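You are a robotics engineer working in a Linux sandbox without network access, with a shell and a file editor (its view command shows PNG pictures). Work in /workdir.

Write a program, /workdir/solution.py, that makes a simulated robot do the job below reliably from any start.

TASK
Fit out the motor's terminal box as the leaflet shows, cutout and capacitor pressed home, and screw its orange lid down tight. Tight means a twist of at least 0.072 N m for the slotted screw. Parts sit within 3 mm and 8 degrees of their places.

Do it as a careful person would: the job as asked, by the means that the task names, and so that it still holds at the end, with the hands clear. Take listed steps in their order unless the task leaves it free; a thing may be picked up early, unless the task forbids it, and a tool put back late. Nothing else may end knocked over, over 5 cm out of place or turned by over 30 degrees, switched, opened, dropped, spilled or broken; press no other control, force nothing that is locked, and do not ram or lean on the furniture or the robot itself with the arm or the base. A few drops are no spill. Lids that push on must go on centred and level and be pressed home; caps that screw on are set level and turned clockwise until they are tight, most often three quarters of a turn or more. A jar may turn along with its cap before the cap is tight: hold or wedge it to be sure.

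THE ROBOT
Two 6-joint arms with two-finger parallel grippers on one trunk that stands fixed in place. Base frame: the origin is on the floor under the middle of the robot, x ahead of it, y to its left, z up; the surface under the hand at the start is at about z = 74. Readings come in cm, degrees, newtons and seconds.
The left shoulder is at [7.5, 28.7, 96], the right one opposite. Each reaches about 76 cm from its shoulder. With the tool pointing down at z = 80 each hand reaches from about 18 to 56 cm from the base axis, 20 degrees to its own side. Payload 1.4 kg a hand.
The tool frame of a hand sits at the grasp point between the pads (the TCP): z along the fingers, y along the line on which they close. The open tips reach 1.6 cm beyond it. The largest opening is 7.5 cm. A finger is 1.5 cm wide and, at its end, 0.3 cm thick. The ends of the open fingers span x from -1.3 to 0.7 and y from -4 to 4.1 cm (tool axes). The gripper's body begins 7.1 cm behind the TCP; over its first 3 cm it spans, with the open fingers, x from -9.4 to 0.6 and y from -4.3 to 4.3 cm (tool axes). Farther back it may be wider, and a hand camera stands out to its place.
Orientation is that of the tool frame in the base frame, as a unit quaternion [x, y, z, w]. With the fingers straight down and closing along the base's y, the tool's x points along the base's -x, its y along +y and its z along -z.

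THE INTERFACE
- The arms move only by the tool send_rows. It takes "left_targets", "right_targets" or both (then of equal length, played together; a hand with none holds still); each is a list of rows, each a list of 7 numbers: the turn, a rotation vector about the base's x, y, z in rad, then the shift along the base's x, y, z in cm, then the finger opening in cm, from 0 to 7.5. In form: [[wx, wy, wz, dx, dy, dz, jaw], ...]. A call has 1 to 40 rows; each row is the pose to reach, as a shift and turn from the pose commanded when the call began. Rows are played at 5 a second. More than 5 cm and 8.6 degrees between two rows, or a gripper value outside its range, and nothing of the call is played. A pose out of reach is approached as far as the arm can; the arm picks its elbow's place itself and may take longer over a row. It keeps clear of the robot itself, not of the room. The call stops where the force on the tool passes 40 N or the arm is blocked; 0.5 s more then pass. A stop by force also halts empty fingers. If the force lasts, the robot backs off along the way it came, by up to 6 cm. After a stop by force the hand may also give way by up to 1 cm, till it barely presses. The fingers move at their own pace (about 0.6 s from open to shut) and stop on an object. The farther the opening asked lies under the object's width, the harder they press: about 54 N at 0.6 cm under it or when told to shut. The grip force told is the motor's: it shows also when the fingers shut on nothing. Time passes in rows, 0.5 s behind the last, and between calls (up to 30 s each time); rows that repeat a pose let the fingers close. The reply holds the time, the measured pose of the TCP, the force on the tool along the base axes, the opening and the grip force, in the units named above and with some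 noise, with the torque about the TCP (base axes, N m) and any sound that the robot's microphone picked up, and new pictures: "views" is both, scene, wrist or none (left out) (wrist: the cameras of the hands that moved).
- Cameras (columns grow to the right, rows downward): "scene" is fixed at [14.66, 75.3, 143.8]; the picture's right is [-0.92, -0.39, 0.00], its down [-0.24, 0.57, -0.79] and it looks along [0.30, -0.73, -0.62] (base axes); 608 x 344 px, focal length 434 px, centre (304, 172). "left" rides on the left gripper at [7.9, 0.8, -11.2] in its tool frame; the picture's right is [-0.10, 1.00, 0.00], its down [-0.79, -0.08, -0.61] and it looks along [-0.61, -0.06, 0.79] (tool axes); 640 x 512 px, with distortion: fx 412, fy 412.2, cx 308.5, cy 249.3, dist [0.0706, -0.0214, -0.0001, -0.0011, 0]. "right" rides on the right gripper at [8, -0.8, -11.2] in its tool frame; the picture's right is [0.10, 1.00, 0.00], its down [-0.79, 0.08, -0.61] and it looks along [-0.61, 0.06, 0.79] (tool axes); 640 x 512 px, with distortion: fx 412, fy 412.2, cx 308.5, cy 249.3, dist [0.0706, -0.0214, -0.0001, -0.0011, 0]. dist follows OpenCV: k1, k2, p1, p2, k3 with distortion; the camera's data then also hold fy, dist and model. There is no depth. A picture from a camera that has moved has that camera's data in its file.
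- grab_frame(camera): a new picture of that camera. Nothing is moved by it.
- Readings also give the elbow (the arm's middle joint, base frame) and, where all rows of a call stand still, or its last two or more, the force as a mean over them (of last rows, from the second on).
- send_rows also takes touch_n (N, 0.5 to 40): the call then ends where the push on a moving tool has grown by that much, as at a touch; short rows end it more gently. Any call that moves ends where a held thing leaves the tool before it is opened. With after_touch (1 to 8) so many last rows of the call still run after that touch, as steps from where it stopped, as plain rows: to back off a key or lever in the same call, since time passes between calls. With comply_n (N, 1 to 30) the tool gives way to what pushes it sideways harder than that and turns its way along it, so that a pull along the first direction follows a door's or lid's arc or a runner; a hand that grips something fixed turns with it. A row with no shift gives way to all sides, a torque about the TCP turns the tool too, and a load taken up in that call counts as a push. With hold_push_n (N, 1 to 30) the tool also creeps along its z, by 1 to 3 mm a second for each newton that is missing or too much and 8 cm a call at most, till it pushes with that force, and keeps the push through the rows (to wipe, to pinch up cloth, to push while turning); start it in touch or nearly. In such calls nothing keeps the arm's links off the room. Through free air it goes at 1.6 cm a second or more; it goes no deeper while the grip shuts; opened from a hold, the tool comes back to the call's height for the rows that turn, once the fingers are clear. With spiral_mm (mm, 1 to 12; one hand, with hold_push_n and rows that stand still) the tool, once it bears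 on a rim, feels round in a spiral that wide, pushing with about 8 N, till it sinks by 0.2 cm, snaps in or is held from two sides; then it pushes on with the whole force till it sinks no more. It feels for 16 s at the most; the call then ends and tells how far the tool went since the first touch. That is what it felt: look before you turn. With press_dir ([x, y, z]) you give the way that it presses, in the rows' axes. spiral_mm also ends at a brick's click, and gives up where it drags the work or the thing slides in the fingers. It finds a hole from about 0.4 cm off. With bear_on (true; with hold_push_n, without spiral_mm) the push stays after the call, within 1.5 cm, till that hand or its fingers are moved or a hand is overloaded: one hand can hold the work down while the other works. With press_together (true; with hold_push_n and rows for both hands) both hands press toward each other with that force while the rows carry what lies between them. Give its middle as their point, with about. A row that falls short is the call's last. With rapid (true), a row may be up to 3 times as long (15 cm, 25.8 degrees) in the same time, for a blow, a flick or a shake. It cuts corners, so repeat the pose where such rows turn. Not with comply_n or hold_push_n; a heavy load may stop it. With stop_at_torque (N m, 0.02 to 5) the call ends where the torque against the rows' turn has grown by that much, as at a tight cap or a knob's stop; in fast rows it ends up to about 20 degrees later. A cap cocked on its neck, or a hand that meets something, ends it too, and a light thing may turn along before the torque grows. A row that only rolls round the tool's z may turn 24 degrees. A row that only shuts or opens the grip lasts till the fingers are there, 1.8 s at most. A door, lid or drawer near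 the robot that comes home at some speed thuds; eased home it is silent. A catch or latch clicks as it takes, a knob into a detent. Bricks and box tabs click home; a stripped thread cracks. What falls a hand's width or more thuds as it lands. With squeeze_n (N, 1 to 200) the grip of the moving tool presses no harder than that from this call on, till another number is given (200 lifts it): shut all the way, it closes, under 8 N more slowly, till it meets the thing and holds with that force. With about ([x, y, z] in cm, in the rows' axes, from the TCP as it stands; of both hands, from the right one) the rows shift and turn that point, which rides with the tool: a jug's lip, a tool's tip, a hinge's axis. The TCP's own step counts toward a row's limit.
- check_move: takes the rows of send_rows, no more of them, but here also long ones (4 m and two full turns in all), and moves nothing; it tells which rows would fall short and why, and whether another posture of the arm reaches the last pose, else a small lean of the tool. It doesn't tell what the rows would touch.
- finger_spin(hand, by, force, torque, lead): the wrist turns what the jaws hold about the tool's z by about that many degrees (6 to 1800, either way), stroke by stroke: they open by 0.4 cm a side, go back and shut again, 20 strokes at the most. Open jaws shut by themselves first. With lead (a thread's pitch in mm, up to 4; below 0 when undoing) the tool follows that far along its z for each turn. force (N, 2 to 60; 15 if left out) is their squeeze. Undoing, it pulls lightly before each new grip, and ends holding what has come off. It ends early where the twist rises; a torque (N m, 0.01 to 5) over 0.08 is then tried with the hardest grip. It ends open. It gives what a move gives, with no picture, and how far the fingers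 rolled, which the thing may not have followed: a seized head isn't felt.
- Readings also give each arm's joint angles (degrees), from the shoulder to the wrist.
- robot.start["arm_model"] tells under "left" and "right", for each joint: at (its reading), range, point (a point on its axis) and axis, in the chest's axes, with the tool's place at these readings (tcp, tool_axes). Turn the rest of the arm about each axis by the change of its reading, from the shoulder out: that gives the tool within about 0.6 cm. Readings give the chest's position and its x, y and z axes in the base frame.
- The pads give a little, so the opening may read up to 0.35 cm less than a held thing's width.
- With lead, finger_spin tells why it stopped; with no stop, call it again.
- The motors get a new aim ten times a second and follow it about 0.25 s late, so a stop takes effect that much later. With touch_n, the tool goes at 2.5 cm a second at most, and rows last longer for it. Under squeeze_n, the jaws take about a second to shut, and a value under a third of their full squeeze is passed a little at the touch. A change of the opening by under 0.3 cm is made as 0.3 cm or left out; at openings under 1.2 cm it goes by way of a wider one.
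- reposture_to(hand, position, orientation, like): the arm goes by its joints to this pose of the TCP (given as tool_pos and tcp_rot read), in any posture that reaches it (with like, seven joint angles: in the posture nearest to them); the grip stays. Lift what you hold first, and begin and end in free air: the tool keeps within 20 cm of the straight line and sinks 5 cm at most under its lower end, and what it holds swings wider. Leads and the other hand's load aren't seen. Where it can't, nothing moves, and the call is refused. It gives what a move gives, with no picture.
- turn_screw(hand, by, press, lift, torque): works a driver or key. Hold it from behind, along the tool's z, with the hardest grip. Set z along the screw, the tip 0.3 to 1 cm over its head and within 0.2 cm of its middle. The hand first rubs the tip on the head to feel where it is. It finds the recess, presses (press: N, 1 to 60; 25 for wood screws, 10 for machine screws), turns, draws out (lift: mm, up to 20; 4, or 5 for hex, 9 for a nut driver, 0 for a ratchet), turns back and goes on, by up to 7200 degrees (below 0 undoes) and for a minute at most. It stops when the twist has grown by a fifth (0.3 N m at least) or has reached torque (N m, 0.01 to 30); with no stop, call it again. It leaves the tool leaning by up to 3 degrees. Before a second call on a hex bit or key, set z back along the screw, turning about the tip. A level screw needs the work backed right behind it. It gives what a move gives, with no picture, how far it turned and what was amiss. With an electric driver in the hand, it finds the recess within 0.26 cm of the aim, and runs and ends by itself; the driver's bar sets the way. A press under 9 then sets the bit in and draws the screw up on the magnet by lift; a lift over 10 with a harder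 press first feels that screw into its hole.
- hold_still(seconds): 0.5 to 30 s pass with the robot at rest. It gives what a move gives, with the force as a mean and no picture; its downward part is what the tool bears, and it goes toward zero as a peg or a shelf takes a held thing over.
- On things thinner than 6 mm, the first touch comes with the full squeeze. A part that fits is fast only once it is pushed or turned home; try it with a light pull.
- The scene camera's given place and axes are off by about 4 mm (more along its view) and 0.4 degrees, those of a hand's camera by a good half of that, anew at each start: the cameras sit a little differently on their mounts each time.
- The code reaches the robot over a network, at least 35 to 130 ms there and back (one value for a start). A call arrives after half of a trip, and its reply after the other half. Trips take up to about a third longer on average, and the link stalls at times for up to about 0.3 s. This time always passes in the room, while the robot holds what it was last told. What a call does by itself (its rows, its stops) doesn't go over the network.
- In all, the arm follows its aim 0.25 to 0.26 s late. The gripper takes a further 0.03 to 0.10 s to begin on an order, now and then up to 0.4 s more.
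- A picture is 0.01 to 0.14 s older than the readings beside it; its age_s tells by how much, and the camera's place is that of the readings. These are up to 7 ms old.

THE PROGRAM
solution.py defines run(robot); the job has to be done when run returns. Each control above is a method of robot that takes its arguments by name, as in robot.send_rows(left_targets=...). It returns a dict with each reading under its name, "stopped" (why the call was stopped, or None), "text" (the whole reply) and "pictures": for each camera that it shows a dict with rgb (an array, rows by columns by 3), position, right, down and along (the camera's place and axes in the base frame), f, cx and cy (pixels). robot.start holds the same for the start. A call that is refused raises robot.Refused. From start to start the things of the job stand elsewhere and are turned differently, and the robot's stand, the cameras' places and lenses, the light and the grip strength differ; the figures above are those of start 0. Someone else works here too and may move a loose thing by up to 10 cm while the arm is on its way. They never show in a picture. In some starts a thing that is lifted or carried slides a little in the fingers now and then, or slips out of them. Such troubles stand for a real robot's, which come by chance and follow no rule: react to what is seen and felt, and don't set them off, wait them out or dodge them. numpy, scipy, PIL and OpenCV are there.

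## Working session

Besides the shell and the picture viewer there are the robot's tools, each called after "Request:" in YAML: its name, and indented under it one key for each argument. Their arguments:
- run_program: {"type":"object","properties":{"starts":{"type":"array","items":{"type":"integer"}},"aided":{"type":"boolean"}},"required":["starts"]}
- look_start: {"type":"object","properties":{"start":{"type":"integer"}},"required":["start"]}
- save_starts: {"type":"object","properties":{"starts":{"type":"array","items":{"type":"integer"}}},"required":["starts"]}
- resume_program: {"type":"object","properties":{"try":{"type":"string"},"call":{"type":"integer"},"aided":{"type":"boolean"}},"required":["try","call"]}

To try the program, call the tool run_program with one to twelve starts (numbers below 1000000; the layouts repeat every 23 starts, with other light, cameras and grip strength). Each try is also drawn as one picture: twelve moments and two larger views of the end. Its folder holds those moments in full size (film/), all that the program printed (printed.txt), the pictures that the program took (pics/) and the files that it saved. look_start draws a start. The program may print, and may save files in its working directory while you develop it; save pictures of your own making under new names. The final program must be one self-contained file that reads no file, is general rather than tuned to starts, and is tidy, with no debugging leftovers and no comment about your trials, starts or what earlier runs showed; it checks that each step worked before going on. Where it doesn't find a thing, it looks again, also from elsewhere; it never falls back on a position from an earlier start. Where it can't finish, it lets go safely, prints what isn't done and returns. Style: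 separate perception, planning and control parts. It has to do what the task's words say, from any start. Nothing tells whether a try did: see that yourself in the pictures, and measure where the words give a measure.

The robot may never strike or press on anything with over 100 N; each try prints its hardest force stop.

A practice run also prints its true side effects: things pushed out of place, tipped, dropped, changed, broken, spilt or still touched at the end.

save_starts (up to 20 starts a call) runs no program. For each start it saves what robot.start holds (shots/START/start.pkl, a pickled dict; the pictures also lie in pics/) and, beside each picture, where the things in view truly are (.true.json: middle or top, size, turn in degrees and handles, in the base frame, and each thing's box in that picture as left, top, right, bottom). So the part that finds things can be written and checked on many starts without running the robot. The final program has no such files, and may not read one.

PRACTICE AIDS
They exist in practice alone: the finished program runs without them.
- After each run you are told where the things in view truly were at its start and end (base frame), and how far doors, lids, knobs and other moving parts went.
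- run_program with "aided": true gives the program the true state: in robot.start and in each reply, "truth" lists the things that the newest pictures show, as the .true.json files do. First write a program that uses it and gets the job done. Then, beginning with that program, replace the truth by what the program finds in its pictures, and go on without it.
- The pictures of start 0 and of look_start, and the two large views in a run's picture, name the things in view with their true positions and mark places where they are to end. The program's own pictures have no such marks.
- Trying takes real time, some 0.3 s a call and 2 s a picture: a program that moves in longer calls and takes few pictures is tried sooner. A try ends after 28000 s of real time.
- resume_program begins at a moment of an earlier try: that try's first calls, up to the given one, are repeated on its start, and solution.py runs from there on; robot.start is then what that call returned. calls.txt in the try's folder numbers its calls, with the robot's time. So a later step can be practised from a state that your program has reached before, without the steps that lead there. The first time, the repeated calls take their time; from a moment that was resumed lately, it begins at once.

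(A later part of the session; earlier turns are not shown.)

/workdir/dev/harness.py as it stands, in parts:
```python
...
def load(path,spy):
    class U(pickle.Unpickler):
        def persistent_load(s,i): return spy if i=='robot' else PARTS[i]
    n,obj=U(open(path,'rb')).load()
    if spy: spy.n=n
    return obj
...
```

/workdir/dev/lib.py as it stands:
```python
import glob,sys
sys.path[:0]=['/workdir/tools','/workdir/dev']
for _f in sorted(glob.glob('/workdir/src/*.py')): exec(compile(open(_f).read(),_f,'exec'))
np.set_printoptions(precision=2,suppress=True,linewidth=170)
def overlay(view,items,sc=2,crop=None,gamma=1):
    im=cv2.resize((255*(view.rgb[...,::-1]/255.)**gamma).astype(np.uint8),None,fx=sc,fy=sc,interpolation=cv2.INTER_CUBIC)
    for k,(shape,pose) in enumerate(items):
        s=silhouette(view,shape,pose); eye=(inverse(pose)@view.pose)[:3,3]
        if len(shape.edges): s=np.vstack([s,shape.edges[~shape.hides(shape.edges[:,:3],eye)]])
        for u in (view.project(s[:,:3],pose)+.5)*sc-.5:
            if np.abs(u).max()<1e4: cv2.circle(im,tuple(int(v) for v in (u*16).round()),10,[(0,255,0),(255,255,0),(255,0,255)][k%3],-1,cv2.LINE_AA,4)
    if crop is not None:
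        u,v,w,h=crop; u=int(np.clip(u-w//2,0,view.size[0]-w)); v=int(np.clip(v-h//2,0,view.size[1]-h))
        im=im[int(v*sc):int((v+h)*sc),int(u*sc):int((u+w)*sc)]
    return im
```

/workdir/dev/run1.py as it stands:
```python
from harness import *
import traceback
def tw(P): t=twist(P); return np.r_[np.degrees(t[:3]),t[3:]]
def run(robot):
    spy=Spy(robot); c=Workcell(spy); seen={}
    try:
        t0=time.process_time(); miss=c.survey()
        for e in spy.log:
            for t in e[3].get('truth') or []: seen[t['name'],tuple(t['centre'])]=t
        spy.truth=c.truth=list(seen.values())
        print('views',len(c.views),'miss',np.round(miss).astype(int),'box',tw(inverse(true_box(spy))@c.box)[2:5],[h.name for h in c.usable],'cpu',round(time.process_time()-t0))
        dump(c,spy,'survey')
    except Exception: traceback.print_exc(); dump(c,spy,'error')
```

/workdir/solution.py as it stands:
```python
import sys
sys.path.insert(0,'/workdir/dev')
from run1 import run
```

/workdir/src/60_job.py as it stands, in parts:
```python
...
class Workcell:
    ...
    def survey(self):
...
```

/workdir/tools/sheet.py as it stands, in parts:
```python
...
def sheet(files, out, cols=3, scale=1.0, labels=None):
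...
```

View /workdir/start0/pics/000_scene.png

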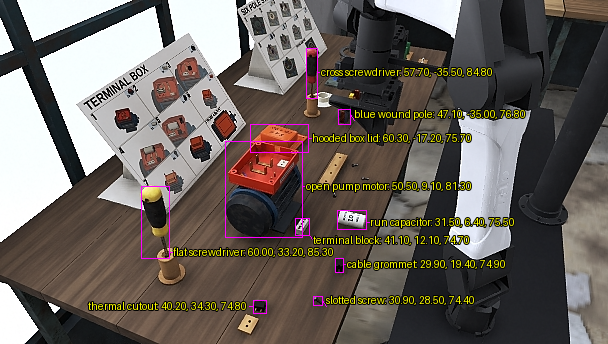

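```bash
cd /workdir; cat dev/exp2.py dev/exp4.py dev/exp5.py dev/exp6.py dev/exp7.py dev/exp10.py dev/plantest.py dev/measure.py tools/sheet.py; ls runs | tail -30; du -sh runs; df -h /workdir
```

```text
from exp1 import *
from measure import grey
def refit(v,part,pose,reach=1.2,yaws=(0,)):
    region=(redness(v) if part is LID else grey(v)).astype(np.float32)
    sc,f=match_part(v,part,[frame(rz(y)@pose[:3,:3],pose[:3,3]) for y in yaws],region,reach); print('  match',round(sc,2),round(f.share,2)); return f
def inhand(v,part,grip):
    prior=turned_belief(grip[:3,:3],(.7,2,.7),(.15,.03,.15))
    f=fit_shape(v,part.shape,v.tool@grip,prior,(6,4,3,2))
    return inverse(v.tool)@f.pose,f
def tw(P): t=twist(P); return np.r_[np.degrees(t[:3]),t[3:]]
def pick(w,spy,i,mv):
    part,pose=w.loose[i]; h=w.hands[mv.hand]; h.jaw=min(7.5,mv.width+(2 if part is LID else 1.2)); h.lead=np.zeros(6)
    travel(w,h,h.arm.solve(shift(z=2.5)@pose@mv.tool))
    v=h.look(); f=refit(v,part,pose); print('refit',round(f.share,2),tw(inverse(pose)@f.pose),'dz',f.pose[2,3]-pose[2,3]); save_overlay(f'{spy.n}_pre',v,[(part.shape,f.pose)],f.pose[:3,3],400 if part is LID else 120,2 if part is LID else 5)
    yaw=heading((f.pose[:3,:3]@pose[:3,:3].T)[:,0]); pose=frame(rz(yaw)@pose[:3,:3],f.pose[:3,3]); T=pose@mv.tool
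    h.settle(shift(z=.8)@T,(.1,.1,.3),3)
    h.reach(shift(z=-.45 if part is SCREW else 0)@T); print('down',(h.pose-T)[:3,3],h.force)
    h.set_jaw(mv.width-.7); print('closed',h.opening,h.reply[h.name+'_gripper_force'],(h.pose-T)[:3,3])
    grip=inverse(h.pose)@pose; grip[1,3]=inverse(mv.tool)[1,3]; grip[:3,:3]=mv.tool[:3,:3].T
    h.reach(shift(z=2.5)@h.pose); h.follow([h.posture+0*h.lead][:0]+[h.command+h.arm.offsets-h.lead]*2)
    v=h.look(); g,f=inhand(v,part,grip); print('inhand',round(f.share,2),grip[:3,3],g[:3,3],np.degrees(log_rot(g[:3,:3]@grip[:3,:3].T)),h.opening,[(t['centre'],t['tilt'],t['yaw']) for t in spy.true(part.name.split()[-1]) if t['centre'][2]>75.8],(inverse(w.fix)@f.pose)[:3,3])
    save_overlay(f'{spy.n}_held',v,[(part.shape,f.pose)],f.pose[:3,3],400 if part is LID else 120,2 if part is LID else 5)
    return h,g
def run(robot):
    spy=Spy(robot)
    try:
        w=load('/workdir/runs/014_start4/cal.ck',spy)
        i=[k for k,(p,q) in enumerate(w.loose) if p is LID][0]
        sp=[space(w,h,i) for h in w.hands.values()]
        mv=plan_moves(LID,Station(w.loose[i][1],2,2.5),[Station(w.box@g,.5,2) for g in LID.seats],lambda:[],sp)[0]
        h,g=pick(w,spy,i,mv); goal=mv.target.pose
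        travel(w,h,h.arm.solve(shift(z=3.5)@goal@inverse(g)),carried_balls(LID,g),i)
        for z in (3.5,1.5):
            h.settle(shift(z=z)@goal@inverse(g),(.2,.2,.3),2)
            v=h.look(); g,fl=inhand(v,LID,g); cov=v.paint(LID.shape,fl.pose,3)
            f=fit_shape(v,BOX,w.box,belief(1,.5),(10,6,4,3,2),covered=cov); print('box',f.share,f.count,tw(inverse(w.box)@f.pose),'lid',fl.share,g[:3,3])
            save_overlay(f'{spy.n}_box',v,[(BOX,f.pose),(LID.shape,fl.pose)])
        goal=f.pose@inverse(w.box)@goal; T=goal@inverse(g)
        h.settle(shift(z=.4)@T,(.05,.05,.2),5); print((h.pose-T)[:3,3])
        h.reach(shift(z=-.4)@T); print('down',(h.pose-T)[:3,3],h.force)
        h.set_jaw(6.2); h.reach(shift(z=4)@h.pose); v=h.look(); print(spy.true('lid'),spy.true('motor'))
        fl=fit_shape(v,LID.shape,goal,belief(1,.5),(8,5,3,2)); print('lid after',fl.share,tw(inverse(goal)@fl.pose)); save_overlay(f'{spy.n}_lid',v,[(LID.shape,fl.pose)])
        w.loose[i]=(LID,w.box@inverse(f.pose)@fl.pose); travel(w,h,PARK[h.name]); dump(w,spy,'lid')
    except Exception: traceback.print_exc()
    spy.save()
from exp3 import *
def goview(w,h,target,dist,steep=50,skip=None,aim=(0,-.27)):
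    Q,c=viewpoints(space(w,h,skip),np.array(target,float),dist,7.5,rng,steep,aim)
    j=np.argmin(c+.02*np.linalg.norm((Q-h.posture)*JOINT_REACH,axis=1)); travel(w,h,Q[j],None,skip); return h.look()
def hold(h,n=2): h.send([h.command]*n)
def run(robot):
    spy=Spy(robot)
    try:
        w=load('/workdir/runs/014_start4/cal.ck',spy)
        i=[k for k,(p,q) in enumerate(w.loose) if p is LID][0]; pose=w.loose[i][1]; pose[2,3]=74.4
        sp=[space(w,h,i) for h in w.hands.values()]
        mv=plan_moves(LID,Station(pose,2,2.5),[Station(w.box@g,.5,2) for g in LID.seats],lambda:[],sp)[0]; h=w.hands[mv.hand]
        v=goview(w,h,pose[:3,3],(25,30),30,i); f=refit(v,LID,pose,60); print('far',f.share,tw(inverse(pose)@f.pose)); save_overlay('far',v,[(LID.shape,f.pose)])
        w.loose[i]=(LID,LID.resting(0,f.pose[:3,3],heading(f.pose[:3,0])))
        h,g=pick(w,spy,i,mv); goal=mv.target.pose; T=goal@inverse(g)
        away=-unit(T[:3,0]*(1,1,0))
        travel(w,h,h.arm.solve(frame(pos=5*away+3*Z)@T),carried_balls(LID,g),i)
        v=h.look(); g,fl=inhand(v,LID,g); cov=v.paint(LID.shape,fl.pose,3)
        f=fit_shape(v,BOX,w.box,belief(1,.5),(10,6,4,3,2),covered=cov); print('box',f.share,f.count,tw(inverse(w.box)@f.pose),'lid',fl.share,g[:3,3])
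        save_overlay(f'{spy.n}_box',v,[(BOX,f.pose),(LID.shape,fl.pose)])
        goal=f.pose@inverse(w.box)@goal; T=goal@inverse(g)
        h.reach(shift(z=1.5)@T); h.settle(shift(z=.8)@T,(.05,.05,.2),5); print((h.pose-T)[:3,3])
        h.reach(shift(z=-.5)@T); print('down',tw(inverse(goal)@h.pose@g),h.force)
        h.set_jaw(6.5); h.reach(shift(z=4)@h.pose); v=h.look(); print(spy.true('lid'),spy.true('motor'))
        fl=fit_shape(v,LID.shape,goal,belief(1,.5),(8,5,3,2)); print('lid after',fl.share,tw(inverse(goal)@fl.pose)); save_overlay(f'{spy.n}_lid',v,[(LID.shape,fl.pose)])
        w.loose[i]=(LID,w.box); out=[]; h.jaw=7.5
        snap(w,spy,h,apply(w.box,HOLES)[0],(14,16),'h0',want=[-Z],out=out); snap(w,spy,h,apply(w.box,HOLES)[1],(14,16),'h1',want=[-Z],out=out)
        for k,(n,v,t) in enumerate(out): save_overlay(n,v,[],apply(w.box,HOLES)[k],100,6)
        travel(w,h,PARK[h.name]); dump(w,spy,'lid')
    except Exception: traceback.print_exc()
    spy.save()
from exp4 import *
def lean(P): return int(np.degrees(np.arccos(-P[2,2]))*(1 if P[2,0]>0 else -1))
def screw_options(w,only=None):
    out=[]
    for i,(p,pose) in enumerate(w.loose):
        if p is not SCREW or (only is not None and i not in only): continue
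        sp=[space(w,h,i) for h in w.hands.values()]
        for k in range(4):
            mv=plan_moves(SCREW,Station(pose,1.2,2.5,-.05),[Station(w.box@frame(pos=HOLES[k]+(0,0,1.0))@g,.5,2,0) for g in SCREW.seats],lambda:[],sp)
            if mv: out.append((mv[0].cost,i,k,mv[0])); print(i,k,mv[0].hand,round(mv[0].cost,1),lean(pose@mv[0].tool),lean(mv[0].target.pose@mv[0].tool),end=' | ')
    return sorted(out,key=lambda o:o[0])
def run(robot):
    spy=Spy(robot)
    try:
        w=load('/workdir/runs/017_start4/lid.ck',spy); h=w.hands['right']
        for i,(p,pose) in enumerate(w.loose):
            if p is not SCREW: continue
            v=goview(w,h,pose[:3,3],(16,24),40,i); f=refit(v,SCREW,pose,2,range(0,360,15)); save_overlay(f'far{i}',v,[(SCREW.shape,f.pose)],f.pose[:3,3],120,5)
            w.loose[i]=(SCREW,SCREW.resting(0,f.pose[:3,3],heading(f.pose[:3,2]))); print(heading(f.pose[:3,2]),heading(pose[:3,2]))
        c,i,k,mv=screw_options(w)[0]
        h,g=pick(w,spy,i,mv); w.now=(i,k,mv,g); dump(w,spy,'held')
    except Exception: traceback.print_exc()
    spy.save()
from exp5 import *
def seen(spy,w): return [(t['centre'],t['tilt'],t['yaw']) for t in spy.true('slotted') if t['centre'][2]>80]
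def run(robot):
    spy=Spy(robot)
    try:
        w=load('/workdir/runs/020_start4/held.ck',spy); i,k,mv,g=w.now; h=w.hands[mv.hand]
        rot=mv.target.pose[:3,:3]; lid=w.box.copy()
        def at(z): return frame(rot,apply(lid,[HOLES[k]+(0,0,LID_PLATE+SHANK_LENGTH+z)])[0])@inverse(g)
        def tip(): return apply(inverse(lid)@h.pose@g,[(0,0,-SHANK_LENGTH)])[0]-HOLES[k]-(0,0,LID_PLATE)
        def see(name):
            nonlocal lid,g
            v=h.look(); g,fs=inhand(v,SCREW,g); f=fit_shape(v,LID.shape,lid,belief(1,.5),(10,6,4,3,2),covered=v.paint(SCREW.shape,fs.pose,3))
            print(name,'lid',round(f.share,2),tw(inverse(lid)@f.pose),'screw',round(fs.share,2),g[:3,3],'tip',end=' '); lid=f.pose; print(tip(),h.force,seen(spy,w))
            save_overlay(f'{spy.n}_{name}',v,[(LID.shape,lid),(SCREW.shape,fs.pose)],fs.pose[:3,3],160,3)
        travel(w,h,h.arm.solve(at(1.5)),carried_balls(SCREW,g),i); see('above')
        h.settle(at(.35),(.04,.04,.15),6); see('near')
        for n in range(4):
            h.settle(at(.3),(.04,.04,.15),4); print('  aim',tip())
            h.reach(at(-.9),.15); hold(h,1); print('  down',tip(),h.force); see('down')
            if tip()[2]<-.3: break
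        w.now=(i,k,mv,g,lid); dump(w,spy,'in')
        h.set_jaw(1.8); hold(h,2); v=h.look(); print(seen(spy,w)); save_overlay(f'{spy.n}_open',v,[],apply(lid,HOLES)[k],160,3)
        h.reach(shift(z=2.5)@h.pose); v=h.look(); print(seen(spy,w)); save_overlay(f'{spy.n}_off',v,[],apply(lid,HOLES)[k],160,3); dump(w,spy,'off')
    except Exception: traceback.print_exc()
    spy.save()
from exp6 import *
def pinch(tilt):
    """tool pose relative to the hole on the plate: lowest finger point at z=0"""
    R=DOWN@ry(tilt); P=np.array([(x,0,z) for z,b,f,_ in FINGER[:2] for x in (b,f)])@R.T
    xs=np.interp(tilt,(-45,-20,-8,0,8,20,43),(.57,.4,.2,0,-.3,-.5,-.8)); zs=np.interp(tilt,(20,43),(1.5,1.2))
    p=R@(xs,0,zs); return frame(R,(-p[0],0,-P[:,2].min()))
def ranges(sp,hole,tilt,opening=1.6):
    yaws=np.arange(0,360,5); T=frame(rz(yaws),hole+(0,0,.1))@pinch(tilt)
    return yaws,sp.work_cost(T,opening,-.05),sp.arm.solve(T)
def longest(ok):
    s=''.join('#' if o else '.' for o in np.r_[ok,ok]); n=max(len(x) for x in s.split('.')); return n,s.index('#'*n)
if __name__=='__main__':
  print((DOWN@ry(30))[2,0])
  for m,yaw in (((50.5,-.9),0),((50.5,9.1),0),((50.5,19.1),0),((45.5,24.1),0),((55.5,4.1),0),((29.3,49.2),45),((49.2,-29.3),-45),((42.1,-29.3),-45),((42.1,-36.3),-45)):
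    B=frame(rz(yaw),(*m,88.6))@shift(0,.9,0); out=[]
    for k in range(4):
      best=[]
      for h in HANDS:
        sp=Space(Arm(h),motor_obstacles(B)+part_obstacles(LID,B))
        for tilt in range(-45,46,5):
            y,c,q=ranges(sp,apply(B,[HOLES[k]+(0,0,LID_PLATE)])[0],tilt); n,_=longest(np.isfinite(c)); best.append((5*n-5,h[0],tilt))
      out.append(sorted(best)[::-1][:2])
    print(m,out)
from exp9 import *
HEAD=Shape([SCREW.shape.solids[0]],[],.07)
def run(robot):
    spy=Spy(robot)
    try:
        w=load('/workdir/runs/022_start4/turn.ck',spy); i,k,lid,tilt,lo,hi=w.now; h=w.hands['right']
        h.take(spy.start); spy.n=233; h.command=h.read.copy(); h.lead=np.zeros(6); h.jaw=1.8
        hole=apply(lid,[HOLES[k]+(0,0,LID_PLATE)])[0]
        def at(yaw,z=0): return frame(rz(yaw),hole+(0,0,z))@pinch(tilt)
        def tq(): hold(h,4); return np.array(h.reply['right_wrist_torque'])
        h.set_jaw(1.8); h.reach(at(lo,.4))
        for n,(sq,lim) in enumerate(((0,.03),(0,.06),(15,.15),(15,.08),(200,.3),(200,.2),(200,.14),(200,.1),(200,.07))):
            h.settle(at(75,.4),(.06,.06,.2),4); v=h.look()
            f=fit_shape(v,LID.shape,lid,belief(1,.5),(6,4,3,2)); hole=apply(f.pose,[HOLES[k]+(0,0,LID_PLATE)])[0]
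            fh=fit_shape(v,HEAD,frame(f.pose[:3,:3],hole),belief(.1,(.1,.1,.1)),(5,3,2,2))
            if n<0: print('lid',tw(inverse(lid)@f.pose),'head',fh.share,fh.pose[:3,3]-hole); save_overlay('a',v,[(LID.shape,f.pose),(HEAD,fh.pose)],hole,120,5)
            h.settle(at(75,.25),(.06,.06,.2),4); h.reach(at(75,-.35)); e=(h.pose-at(75))[:3,3]; h.set_jaw(0 if sq else 1.8,sq or 200); t0=tq(); o=h.opening; gf=h.reply['right_gripper_force']
            try: h.follow(h.arm.solve(np.array([at(y,-.35) for y in np.linspace(75,50,13)[1:]])),stop_at_torque=lim)
            except Trouble as x: pass
            print('  now',h.reply['right_wrist_torque'],heading(-h.pose[:3,0]).round(1))
            t1=tq(); e1=(h.pose-at(55))[:3,3]; a=heading(-h.pose[:3,0]); o1=h.opening; v=h.look(); save_overlay(f'b{n}',v,[],hole,120,5)
            h.set_jaw(1.8); t2=tq(); print(sq,lim,o,o1,gf,e,e1,round(a-heading(-h.pose[:3,0]),1),'tq',t0,t1,t2,seen(spy,w)); h.reach(at(55,.4))
    except Exception: traceback.print_exc()
    spy.save()
from lib import *
import json,time,pickle
def truth_pose(t):
    n=t['name']; c=np.array(t['centre'])
    if 'block' in n: return BLOCK,BLOCK.resting(0,c,t['yaw']+90)
    if 'grommet' in n: return GROMMET,GROMMET.resting(0,c,t['yaw']+90)
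    if 'lid' in n: return LID,LID.resting(0,c,t['yaw']+90)
    if 'cutout' in n: return CUTOUT,CUTOUT.resting(0 if t['tilt']<45 else 1,c,t['yaw']+90)
    if 'capac' in n: return CAPACITOR,CAPACITOR.resting(0,c,t['yaw']+90)@shift(0,.4,0)
    if 'slotted' in n: return SCREW,SCREW.resting(0,c,t['yaw'])@shift(0,0,.55)
def things(s):
    L={}
    for c in ('scene','left','right'):
        for t in json.load(open(f'/workdir/shots/{s}/pics/000_{c}.true.json'))['things']: L[(t['name'],tuple(t['centre']))]=t
    return list(L.values())
if __name__=='__main__':
  for s in eval(sys.argv[1]):
    T=things(s); m=[t for t in T if 'motor' in t['name']][0]
    W=frame(rz(m['yaw']+90),[*m['centre'][:2],88.6])@shift(0,.9,0)
    loose=[truth_pose(t) for t in T if truth_pose(t)]
    fixed=motor_obstacles(W)+[Obstacle(W@shift(x,y-.9,-3.6),(2.5,2.5,11.5),2.5) for x,y in((9.5,24.1),(7.2,-44.6))]+[bounds(W,cuboid(24,40,-25,10,-15,12))]
    order=[BLOCK,CUTOUT,CAPACITOR,GROMMET,LID,SCREW]; loose.sort(key=lambda p:order.index(p[0])); out=[]; t0=time.time(); k=0
    for i,(part,pose) in enumerate(loose):
        obs=fixed+[o for p,q in loose[i+1:] for o in part_obstacles(p,q)]
        spaces=[Space(Arm(h),obs) for h in HANDS]
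        touch=-.05 if part is SCREW else .15
        if part is SCREW: goals=[Station(W@frame(pos=HOLES[k]+(0,0,1.0))@g,.5,2.0,0) for g in part.seats]; k+=1
        else: goals=[Station(W@g,.5,1.0-g[2,3]-part.low[2],.1) for g in part.seats]
        def stops():
            P=np.array([(W@shift(x,y,0))[:3,3] for x in range(-20,15,4) for y in range(-34,30,4)]); P[:,2]=75
            d=spaces[0].distance(P,20); P=P[d>part.radius+4]; d=d[d>part.radius+4]; pick=[]
            while len(pick)<12 and len(P):
                j=np.argmax(np.minimum(d,12)-.3*np.abs(np.min([np.hypot(*(P-ARM_BASE[h])[:,:2].T) for h in HANDS],0)-33)); pick.append(P[j]); keep=np.linalg.norm(P-P[j],axis=1)>8; P,d=P[keep],d[keep]
            return [Station(part.resting(r,p,y),1.2,2.5,touch) for p in pick for y in range(0,360,30) for r in range(len(part.rests) if pose[2,2]<.9 else 1)]
        mv=plan_moves(part,Station(pose,1.2,2.5,touch),goals,stops,spaces)
        if mv is None: out.append(part.name.split()[-1][:5]+':NONE')
        else:
            lean=lambda P:int(np.degrees(np.arccos(-P[2,2]))*(1 if P[2,0]>0 else -1))
            out.append(f"{part.name.split()[-1][:5]}:{''.join(m.hand[0] for m in mv)} {lean(pose@mv[0].tool)}/{lean(mv[-1].target.pose@mv[-1].tool)} w{mv[-1].width:.1f} c{mv[0].cost:.0f}")
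        if part is not SCREW: fixed=fixed+part_obstacles(part,W@part.seats[0])
    print(s,f'{time.time()-t0:.0f}s',' | '.join(out),flush=True)
from s6 import *
from scipy.spatial import cKDTree
def samples_of(v,sh,pose):
    s=silhouette(v,sh,pose)
    if len(sh.edges):
        eye=(inverse(pose)@v.pose)[:3,3]; s=np.vstack([s,sh.edges[~sh.hides(sh.edges[:,:3],eye)]])
    return s
def measure(views,poses,fn,P,free,reaches=(3,2,2,2),prior=belief(1.5,.3)):
    P=dict(P); poses=list(poses); anchors=list(poses)
    for reach in reaches:
        sh=fn(**P); H=np.eye(len(free))/.1**2; g=np.zeros(len(free))
        alt=[fn(**{**P,k:P[k]+.01}) for k in free]; shares=[]
        for i,v in enumerate(views):
            f=fit_shape(v,sh,poses[i],prior,(reach,reach),anchor=anchors[i]); poses[i]=f.pose; shares.append(f.share)
            s=samples_of(v,sh,f.pose); px,nn=pixels_and_normals(v,s,f.pose); ok=v.sees(px); s,px,nn=s[ok],px[ok],nn[ok]
            off,st=find_edges(v.image,px,nn,reach)
            w=(st>5)*np.minimum(st/15,1)/(1+(off/.5)**2)
            Jp=np.stack([np.sum((v.project(s[:,:3],f.pose@from_twist(d))-px)*nn,1) for d in 1e-3*np.eye(6)],1)*1e3
            Jq=[]
            for a in alt:
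                t=samples_of(v,a,f.pose)
                d,j=cKDTree(np.c_[t[:,:3],np.abs(t[:,3:])*.5]).query(np.c_[s[:,:3],np.abs(s[:,3:])*.5])
                dd=t[j,:3]-s[:,:3]; dd-=t[j,3:]*np.sum(dd*t[j,3:],1)[:,None]
                Jq.append(np.where(np.linalg.norm(dd,axis=1)<.025,np.sum((v.project(s[:,:3]+dd,f.pose)-px)*nn,1)/.01,0))
            Jq=np.array(Jq).T
            A=Jp.T@(Jp*w[:,None])+prior; B=Jp.T@(Jq*w[:,None])
            H+=Jq.T@(Jq*w[:,None])-B.T@np.linalg.solve(A,B)
            g+=Jq.T@(w*off)-B.T@np.linalg.solve(A,Jp.T@(w*off)-prior@twist(inverse(anchors[i])@f.pose))
        for k,d in zip(free,np.linalg.solve(H,g)): P[k]+=d
    print({k:round(P[k],3) for k in P},'sd',np.sqrt(np.diag(np.linalg.inv(H))).round(3),'share',np.array(shares))
    return P,poses
def blind(v,h):
    m=np.zeros((512,640),np.uint8)
    pts=[(194,198),(218,198),(222,450),(322,450),(322,390),(425,380),(408,178),(436,178),(500,272),(640,360),(640,512),(0,512),(0,395),(130,274)] if h=='left' else [(186,178),(210,178),(190,385),(310,395),(310,450),(405,450),(405,196),(432,196),(500,280),(640,400),(640,512),(0,512),(0,340),(130,245)]
    cv2.fillPoly(m,[np.array(pts)],1); v.blind=m>0; return v
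def show(views,poses,sh,size,sc,out='a',cols=5):
    sheet([overlay(v,[(sh,p)],sc,(*v.project(p[None,:3,3])[0],size,size),.6) for v,p in zip(views,poses)],f'/workdir/tmp/{out}.png',cols,1,['']*len(views))
def start(v,sh,pose,region,reach=30):
    p=best_shift(v,sh,pose,region,reach); return fit_shape(v,sh,p,belief(3,.5),(8,5,3),region).pose
def dark(v,k=.55):
    g=v.image.max(2); ref=np.median(g[:380]); return np.clip((k*ref-g)/(.2*ref)+.5,0,1)
def grey(v):
    r,g,b=np.moveaxis(v.image,2,0); c=(r-b)/(r+b+20); ref=np.median(c[:380]); return np.clip((.55*ref-c)/(.3*ref)+.5,0,1)
def grommet(w,h,t,g,c,d):
    so=[cuboid(-w,w,s*g,s*t,-h,h) for s in(-1,1)]+[cuboid(-c,c,-g,g,-h+.3,h)]+[rod(1,(0,0,.15),(-d,.5),(d,.5))]
    top=np.array([(-w,-t),(w,-t),(w,-g),(c,-g),(c,g),(w,g),(w,t),(-w,t),(-w,g),(-c,g),(-c,-g),(-w,-g)])
    return Shape(so,[outline(np.c_[top,np.full(12,h)],.1)],.1)
def cutout(a,b,top,bot,pin,r,e):
    so=[cuboid(-a,a,-b,b,bot,top)]+[rod(2,(s*e,0,0),(pin,r*.8),(pin+.04,r),(bot,r),sides=12) for s in(-1,1)]
    return Shape(so,[cuboid_edges(a-.02,b-.02,bot+.02,top-.02,.12)],.1)
def screw(R,hh,r,L):
    return Shape([rod(2,(0,0,0),(0,R),(hh-.05,R),(hh,R-.05)),rod(2,(0,0,0),(-L,r-.06),(-L+.07,r),(0,r))],[],.07)
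def block(a,b,h,e):
    return Shape([cuboid(-a,a,-b,b,-h,h)],[cuboid_edges(a-.02,b-.02,-h+.02,h-.02,.15)]+[circle(s*e,0,h,.2,10) for s in(-1,1)],.12)
def cap(r,a,b):
    return Shape([rod(0,(0,0,0),(a,r-.1),(a+.1,r),(b-.1,r),(b,r-.1),sides=48)],[],.12)
def lid(a,b,t,ha,hb,ta,tb,h,ex,ey,r):
    hood=np.vstack([cuboid(-ha,ha,-hb,hb,t,t),cuboid(-ta,ta,-tb,tb,h,h)])
    return Shape([cuboid(-a,a,-b,b,0,t),hood],[rectangle(0,0,t,a,b),rectangle(0,0,t,ha,hb),rectangle(0,0,h,ta,tb)]+[circle(i*ex,j*ey,t,r,12) for i,j in CORNERS],.3)
if __name__=='__main__':
    V=lambda idx:[blind(view(i),S[i]['cam']) for i in idx]
    allims=[]
    jobs=[('grommet',range(0,8),grommet,dict(w=1.05,h=.95,t=.62,g=.19,c=.7,d=.7),'whtgcd',frame(rz(-162+90),(29.9,19.4,74.95)),grey,100,3),
      ('cutout',range(17,26),cutout,dict(a=1,b=.8,top=.95,bot=-.35,pin=-.95,r=.15,e=.5),['a','b','bot','pin','r','e'],None,grey,100,3),
      ('screw',range(9,17),screw,dict(R=.43,hh=.35,r=.24,L=1.45),['R','hh','r','L'],None,grey,75,4),
      ('block',[32],block,dict(a=1.9,b=.8,h=.75,e=.7),['b','h','e'],frame(rz(88),(41.1,12.1,74.75)),grey,150,2),
      ('cap',range(26,31),cap,dict(r=1.45,a=-3.1,b=2.4),['r','b'],frame(rz(4),(31.5,6.4,75.45)),grey,200,1.5),
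      ('lid',range(34,37),lid,dict(a=6.4,b=5.2,t=.4,ha=4.2,hb=2.6,ta=4.1,tb=2.5,h=3.4,ex=5.5,ey=4.3,r=.28),['t','ha','hb','ta','tb','h','ex','ey','r'],frame(rz(174),(60.3,-17.2,74)),redness,400,.75)]
    for n,idx,fn,P,free,pose,reg,size,sc in jobs:
        views=V(idx); sh=fn(**P)
        c=[pose] if pose is not None else [frame(rz(y)@rx(90),(40.2,34.3,74.8)) for y in (-170,10,-80,100)] if n=='cutout' else [frame(rz(y)@ry(80),(30.9,28.5,74.43))@shift(0,0,.55-.55) for y in range(0,360,15)]
        sc_=[sum(fit_shape(v,sh,start(v,sh,p,reg(v)),belief(2,.3),(3,2)).count for v in views[:3]) for p in c]; pose=c[int(np.argmax(sc_))]
        poses=[start(v,sh,pose,reg(v),45) for v in views]
        print(n); P,poses=measure(views,poses,fn,P,list(free))
        allims+=[overlay(v,[(fn(**P),p)],sc,(*v.project(p[None,:3,3])[0],size,size),.6) for v,p in list(zip(views,poses))[:4]]
    sheet(allims,'/workdir/tmp/a.png',5,1,['']*len(allims))
import sys, cv2, numpy as np
def sheet(files, out, cols=3, scale=1.0, labels=None):
    ims=[]
    for i,f in enumerate(files):
        im=cv2.imread(f) if isinstance(f,str) else f.copy()
        im=cv2.resize(im,None,fx=scale,fy=scale,interpolation=cv2.INTER_AREA if scale<1 else cv2.INTER_CUBIC)
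        lab=labels[i] if labels else (f[-32:] if isinstance(f,str) else str(i))
        cv2.putText(im,str(lab),(4,14),0,0.45,(0,0,0),3); cv2.putText(im,str(lab),(4,14),0,0.45,(0,255,255),1)
        ims.append(im)
    h=max(i.shape[0] for i in ims); w=max(i.shape[1] for i in ims)
    rows=(len(ims)+cols-1)//cols
    S=np.zeros((rows*h,cols*w,3),np.uint8)
    for k,im in enumerate(ims):
        r,c=divmod(k,cols); S[r*h:r*h+im.shape[0],c*w:c*w+im.shape[1]]=im
    cv2.imwrite(out,S)
if __name__=='__main__':
    sheet(sys.argv[4:],sys.argv[1],int(sys.argv[2]),float(sys.argv[3]))
011_start2
011_start4
013_start4
013_start5
014_start4
014_start5
015_start4
016_start4
017_start4
018_start4
019_start4
020_start4
021_start4
022_start4
023_start4
024_start4
025_start4
026_start4
027_start2
027_start8
028_start1
028_start14
028_start18
028_start19
028_start2
028_start21
028_start3
028_start5
028_start6
028_start9
1.3G	runs
Filesystem      Size  Used Avail Use% Mounted on
/dev/vda        252G  2.8G   79G   4% /
```

```bash
cd /workdir; cat > dev/sv.py <<'E'
from harness import *
from sheet import sheet
RUNS={8:'027_start8',**{n:f'028_start{n}' for n in (1,2,3,5,6,9,14,18,19,21)}}
def cell(n): return load(f'/workdir/runs/{RUNS[n]}/survey.ck',None)
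if __name__=='__main__':
    c=cell(int(sys.argv[1]))
    sheet([v.rgb[:380,:,::-1] for v in c.views],'/workdir/tmp/a.png',5,.6,[f'{i} {v.hand}' for i,v in enumerate(c.views)])
    for t in c.truth: print(t['name'],t['centre'],t.get('size'),t['yaw'],t.get('tilt'))
E
python3 dev/sv.py 8
```

```text
terminal block [31.6, -6.8, 74.7] [3.8, 1.6, 1.5] -145.0 0
cable grommet [60.0, 1.8, 74.9] [1.4, 2.1, 1.9] 178.0 0
hooded box lid [61.6, -16.5, 75.7] [12.8, 10.4, 3.4] -84.0 0
thermal cutout [50.6, -12.0, 74.9] [2.0, 1.6, 1.9] -173.0 0
run capacitor [40.2, 28.7, 75.5] [6.2, 2.9, 2.9] 174.0 0
slotted screw [35.5, -17.5, 74.3] [0.9, 0.9, 1.8] 179.0 80
slotted screw [34.4, 7.3, 74.3] [0.9, 0.9, 1.8] 72.0 80
slotted screw [36.1, -11.1, 74.4] [0.9, 0.9, 1.8] 18.0 79
slotted screw [50.4, -19.6, 74.3] [0.9, 0.9, 1.8] -171.0 80
open pump motor [50.5, 4.1, 81.3] [21.8, 13.0, 14.6] -90.0 0
blue wound pole [40.1, -40.0, 76.8] [3.2, 3.2, 5.7] 0.0 0
blue wound pole [47.1, -40.0, 76.8] [3.2, 3.2, 5.7] 0.0 0
cross screwdriver [57.7, -40.5, 84.8] [20.4, 3.4, 3.1] -107.0 87
yellow wound pole [47.1, -47.0, 76.8] [3.2, 3.2, 5.7] 0.0 0
flat screwdriver [60.0, 28.2, 85.3] [21.4, 3.4, 3.1] -86.0 88
leaflet [83.9, 10.7, 87.3] [42.0, 19.3, 26.5] -83.0 0
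red wound pole [47.1, -54.0, 76.8] [3.2, 3.2, 5.7] 0.0 0
insulating disc [57.5, -50.0, 74.9] [9.7, 9.7, 1.8] -90.0 0
yellow wound pole [40.1, -47.0, 76.8] [3.2, 3.2, 5.7] 0.0 0
red wound pole [40.1, -54.0, 76.8] [3.2, 3.2, 5.7] 0.0 0
```

View /workdir/tmp/a.png

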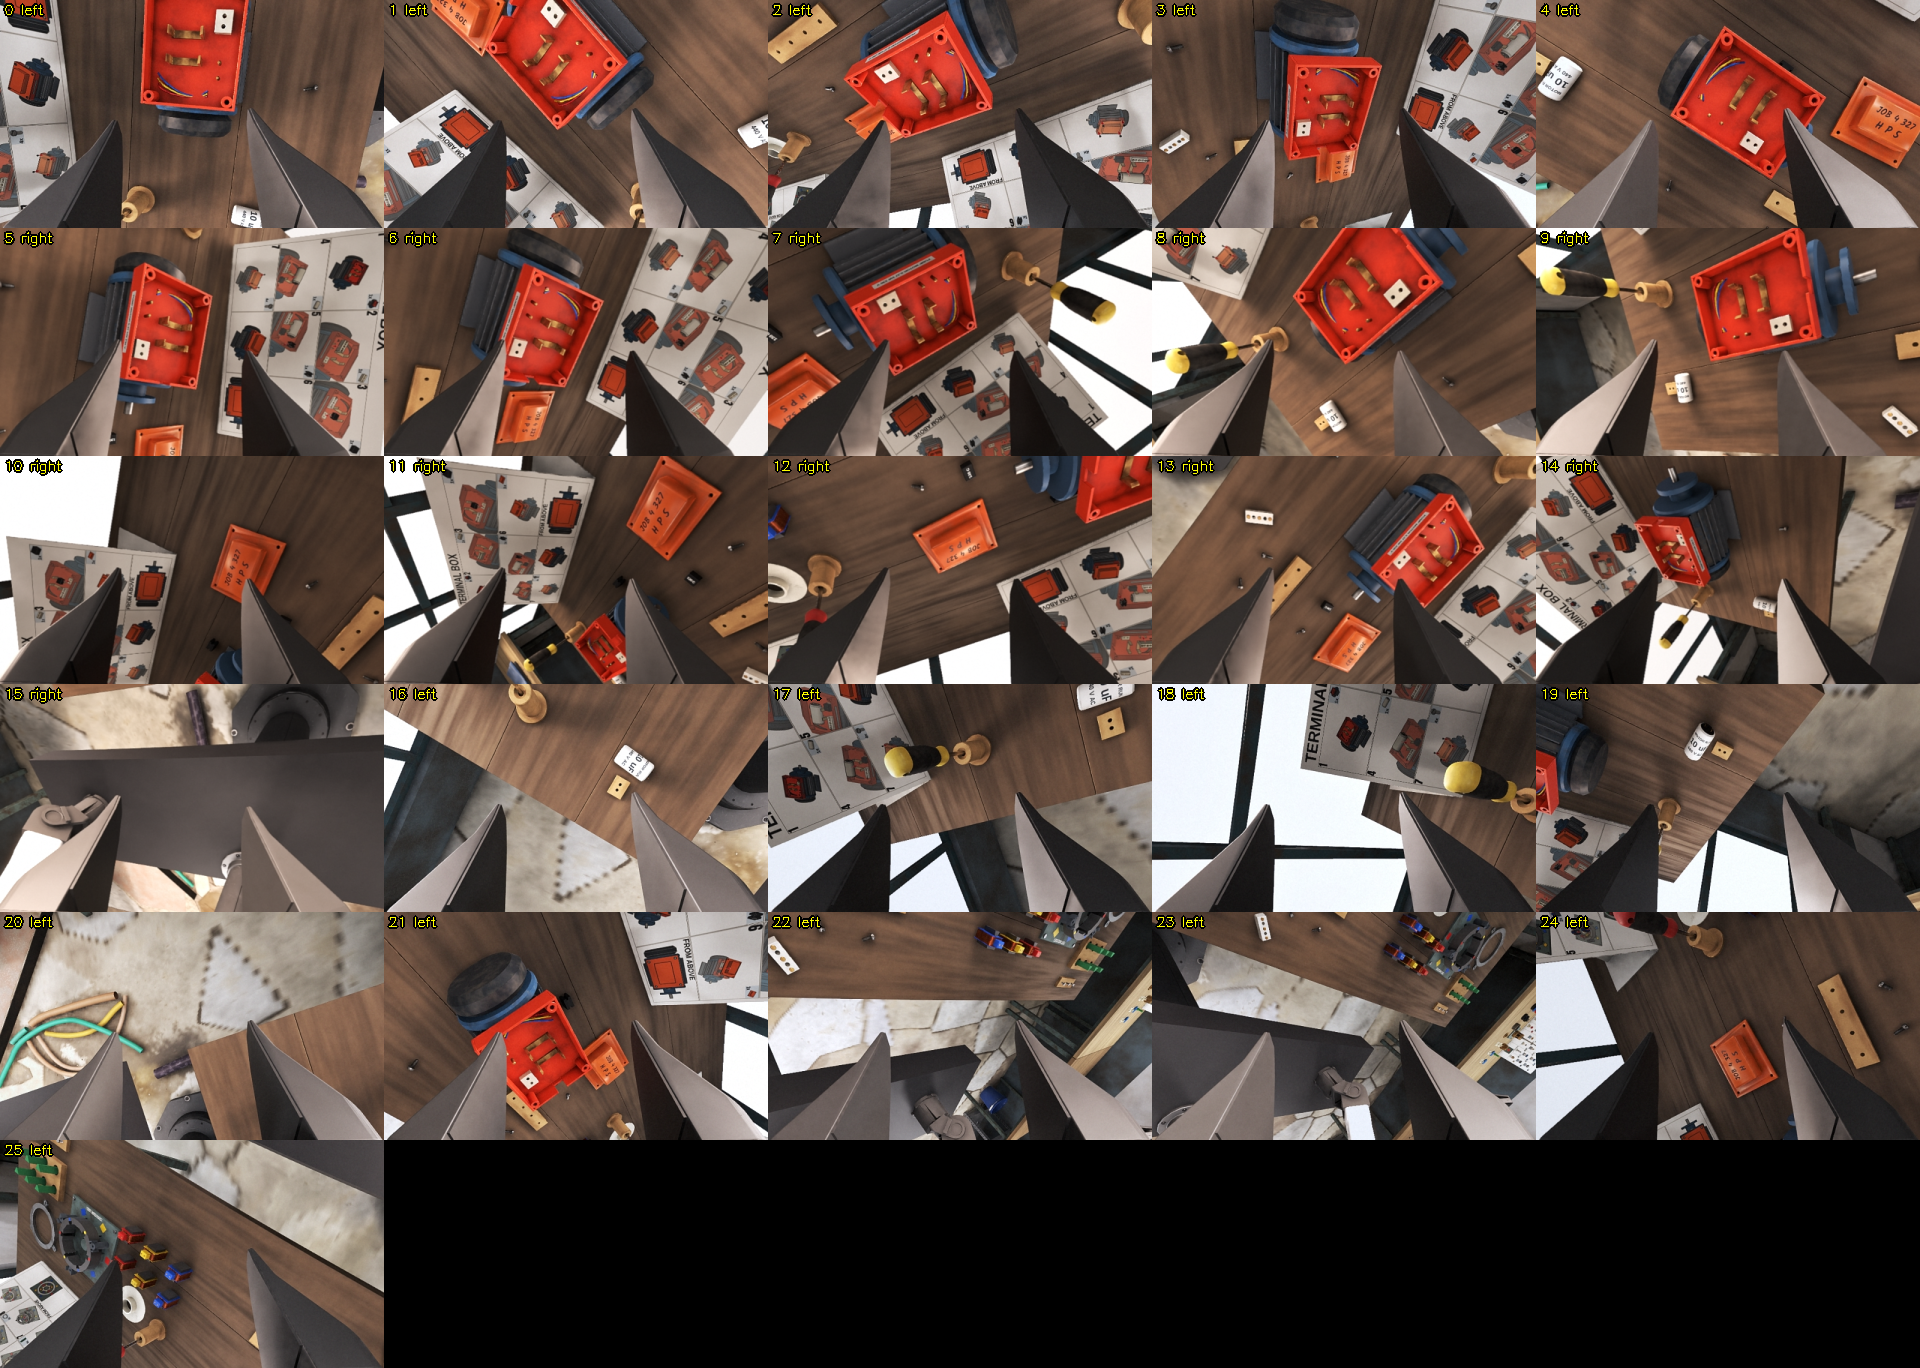

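```bash
cd /workdir; ls tmp | head -50; ls runs/00*_start0 | head -60; cat dev/exp1.py dev/exp3.py
```

```text
Ms.pkl
Ms2.pkl
a.png
an.py
b.png
boxobs.pkl
t.py
runs/004_start0:
calls.txt
film
film.png
log.pkl
pics
printed.txt
solution.py

runs/006_start0:
calls.txt
film
film.png
log.pkl
pics
printed.txt
solution.py

runs/007_start0:
calls.txt
film
film.png
log.pkl
pics
printed.txt
solution.py

runs/009_start0:
calls.txt
film
film.png
fr.pkl
pics
printed.txt
solution.py
from harness import *
from plantest import truth_pose
import traceback
rng=np.random.default_rng(0)
PARK={'left':np.radians([50,-25,105,70,0,0]),'right':np.radians([-50,-25,105,70,0,0])}
class W: pass
def space(w,h,skip=None):
    o=w.hands['right' if h.name=='left' else 'left']
    return Space(h.arm,motor_obstacles(w.box)+w.fixed+[b for i,(p,q) in enumerate(w.loose) if i!=skip for b in part_obstacles(p,q)]+arm_obstacles(o.arm,o.posture,o.opening))
def travel(w,h,q,extra=None,skip=None):
    b=hand_balls(h.name,max(h.jaw,h.opening))
    if extra is not None: b=np.vstack([b,extra])
    p=plan_path(space(w,h,skip),h.posture,q,b,rng)
    if p is None: raise Trouble('no path')
    h.follow(p[1:]+[p[-1]]*3)
def setup(spy):
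    w=W(); w.hands={n:Hand(spy,n) for n in HANDS}; w.truebox=w.box=true_box(spy)
    w.fixed=[Obstacle(w.box@shift(x,y-.9,-3.6),(2.5,2.5,11.5),2.5) for x,y in((9.5,24.1),(7.2,-44.6))]+[bounds(w.box,cuboid(24,40,-25,10,-15,12))]
    w.loose=[]
    for h in w.hands.values(): travel(w,h,PARK[h.name]); print('park',h.pose[:3,3],np.degrees(h.command-h.read))
    spy.grab_frame(camera='scene'); w.loose=[truth_pose(t) for t in spy.truth if truth_pose(t)]
    sight=[]; views={}
    for h in w.hands.values():
        Q,c=viewpoints(space(w,h),w.box[:3,3]-Z,(21,32),7.5,rng,55)
        if len(Q)<5: print(h.name,'cannot see'); continue
        pick=[int(c.argmin())]
        for _ in range(6): pick.append(int(np.argmax(np.linalg.norm(Q[:,None]-Q[pick],axis=2).min(1)-.25*c)))
        V=[]
        while pick:
            j=min(pick,key=lambda j:np.linalg.norm((Q[j]-h.posture)*JOINT_REACH)); pick.remove(j)
            travel(w,h,Q[j]); V.append(h.look())
        h.mount=find_mount(V); print(h.name,'mount',twist(inverse(CAMERA_MOUNT[h.name])@h.mount))
        for v in V:
            h.place(v); v.blind=grown(v.blind,6); f=locate_box(v,w.box,90); print(round(f.share,2),end=' ')
            if f.share>.6: sight.append((h.name,v.read,inverse(v.tool)@f.pose,f))
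        travel(w,h,PARK[h.name])
    off,w.box,miss=calibrate(sight,w.box)
    for h in w.hands.values(): h.arm=off[h.name]; print(h.name,np.degrees(h.arm.offsets),h.arm.base)
    print('miss',miss,'box err',twist(inverse(w.truebox)@w.box))
    w.fix=w.box@inverse(w.truebox); w.loose=[(p,w.fix@q) for p,q in w.loose]
    return w
def run(robot):
    spy=Spy(robot)
    try:
        w=setup(spy); dump(w,spy,'cal')
    except Exception: traceback.print_exc()
    spy.save()
from exp2 import *
def resume(spy,ck):
    w=load(ck,spy)
    for h in w.hands.values(): h.take(spy.start); h.command=h.read.copy(); h.jaw=min(7.5,h.opening); h.lead=np.zeros(6)
    return w
def snap(w,spy,h,target,dist,name,n=3,steep=60,want=None,out=None):
    Q,c=viewpoints(space(w,h),np.array(target,float),dist,7.5,rng,steep,count=6000,keep=3000)
    if not len(Q): print('none',name); return
    D=unit(np.array(target)-(h.arm.forward(Q)@h.mount)[:,:3,3])
    if want is None:
        pick=[int(c.argmin())]
        for _ in range(n-1): pick.append(int(np.argmax(np.linalg.norm(D[:,None]-D[pick],axis=2).min(1)-.05*c)))
    else: pick=[int(np.argmax(D@unit(np.array(x,float))-.005*c)) for x in want]
    for j in pick:
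        travel(w,h,Q[j]); v=h.look(); out.append((name,v,spy.truth)); print(name,D[j])
def run(robot):
    spy=Spy(robot); out=[]
    try:
        w=resume(spy,'/workdir/runs/014_start4/cal.ck'); L,R=w.hands['left'],w.hands['right']; R.jaw=4.5
        i=[k for k,(p,q) in enumerate(w.loose) if p is LID][0]; w.loose[i]=(LID,w.box@shift(0,.7,3))
        c=w.box[:3,3]
        snap(w,spy,L,c+(0,0,3),(20,30),'under',steep=105,want=[(1,-.3,.3),(.3,-1,.3),(.7,-.7,.25)],out=out)
        p=[q for p,q in w.loose if p is CAPACITOR][0]
        snap(w,spy,L,(p@shift(0,-3,0))[:3,3],(15,19),'cap',steep=80,want=[p[:3,1]-.4*Z,p[:3,1]+.6*p[:3,0]-.6*Z,-p[:3,1]-.4*Z],out=out)
        p=[q for p,q in w.loose if p is BLOCK][0]
        snap(w,spy,L,p[:3,3],(15,19),'block',4,steep=65,out=out)
        travel(w,L,PARK['left'])
        R.reach(shift(z=-3.9)@R.pose); R.set_jaw(7.5); R.reach(shift(z=4)@R.pose); w.loose[i]=(LID,w.box@shift(0,.7,0))
        snap(w,spy,R,c+(0,0,1),(20,26),'lid',5,steep=80,out=out); travel(w,R,PARK['right'])
        snap(w,spy,L,c+(0,0,1),(20,26),'lid',4,steep=80,out=out)
    except Exception: traceback.print_exc()
    for n,v,t in out: v.image=None
    dump((w,out),spy,'views')
```

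```bash
cd /workdir; cat > tmp/t.py <<'E'
import sys; sys.path.insert(0,'/workdir/dev')
from sv import *
# rectify the leaflet from the best views
ims=[]
for n,idx in ((8,[5,6,11,13]),):
    c=cell(n)
    for i in idx:
        v=c.views[i]; ims.append(cv2.resize(cv2.rotate(v.rgb[:380,:,::-1],cv2.ROTATE_90_COUNTERCLOCKWISE if i!=11 else cv2.ROTATE_90_CLOCKWISE),None,fx=1.25,fy=1.25,interpolation=cv2.INTER_CUBIC))
sheet(ims,'/workdir/tmp/a.png',4,1)
E
python3 tmp/t.py; ls runs/004_start0/pics | head -50;  ls runs/006_start0/pics | wc -l; cat runs/004_start0/solution.py | head -30
```

```text
000_left.json
000_left.png
000_right.json
000_right.png
000_scene.json
000_scene.png
002_left.json
002_left.png
004_left.json
004_left.png
007_left.json
007_left.png
009_left.json
009_left.png
011_left.json
011_left.png
014_left.json
014_left.png
016_left.json
016_left.png
018_left.json
018_left.png
80
import sys,os
sys.path.insert(0,'/workdir/dev')
def run(robot):
    print(os.getcwd(), os.listdir('.'), os.path.exists('/workdir/dev'))
    from ex import X,T,Ry,Rz,Rx,DOWN,np
    x=X(robot)
    h='left'
    r=x.move(h,T(Ry(-45)@DOWN,[45,10,108]))
    print(r['text']); print(r.keys())
    r=x.snap(h); print(r.keys(), r['text'])
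    x.move(h,T(Ry(-70)@DOWN,[58,8,102])); x.snap(h)
    x.move(h,T(Ry(-70)@DOWN,[62,20,100])); x.snap(h)
    x.move(h,T(Ry(-70)@DOWN,[62,-4,100])); x.snap(h)
    x.move(h,T(Ry(-20)@DOWN,[50,9,100])); x.snap(h)
    x.move(h,T(Ry(0)@DOWN,[50,9,93])); x.snap(h)
    x.move(h,T(Ry(10)@DOWN,[47,9,92])); x.snap(h)
    x.move(h,T(Ry(-20)@DOWN,[55,9,92])); x.snap(h)
    x.save()
```

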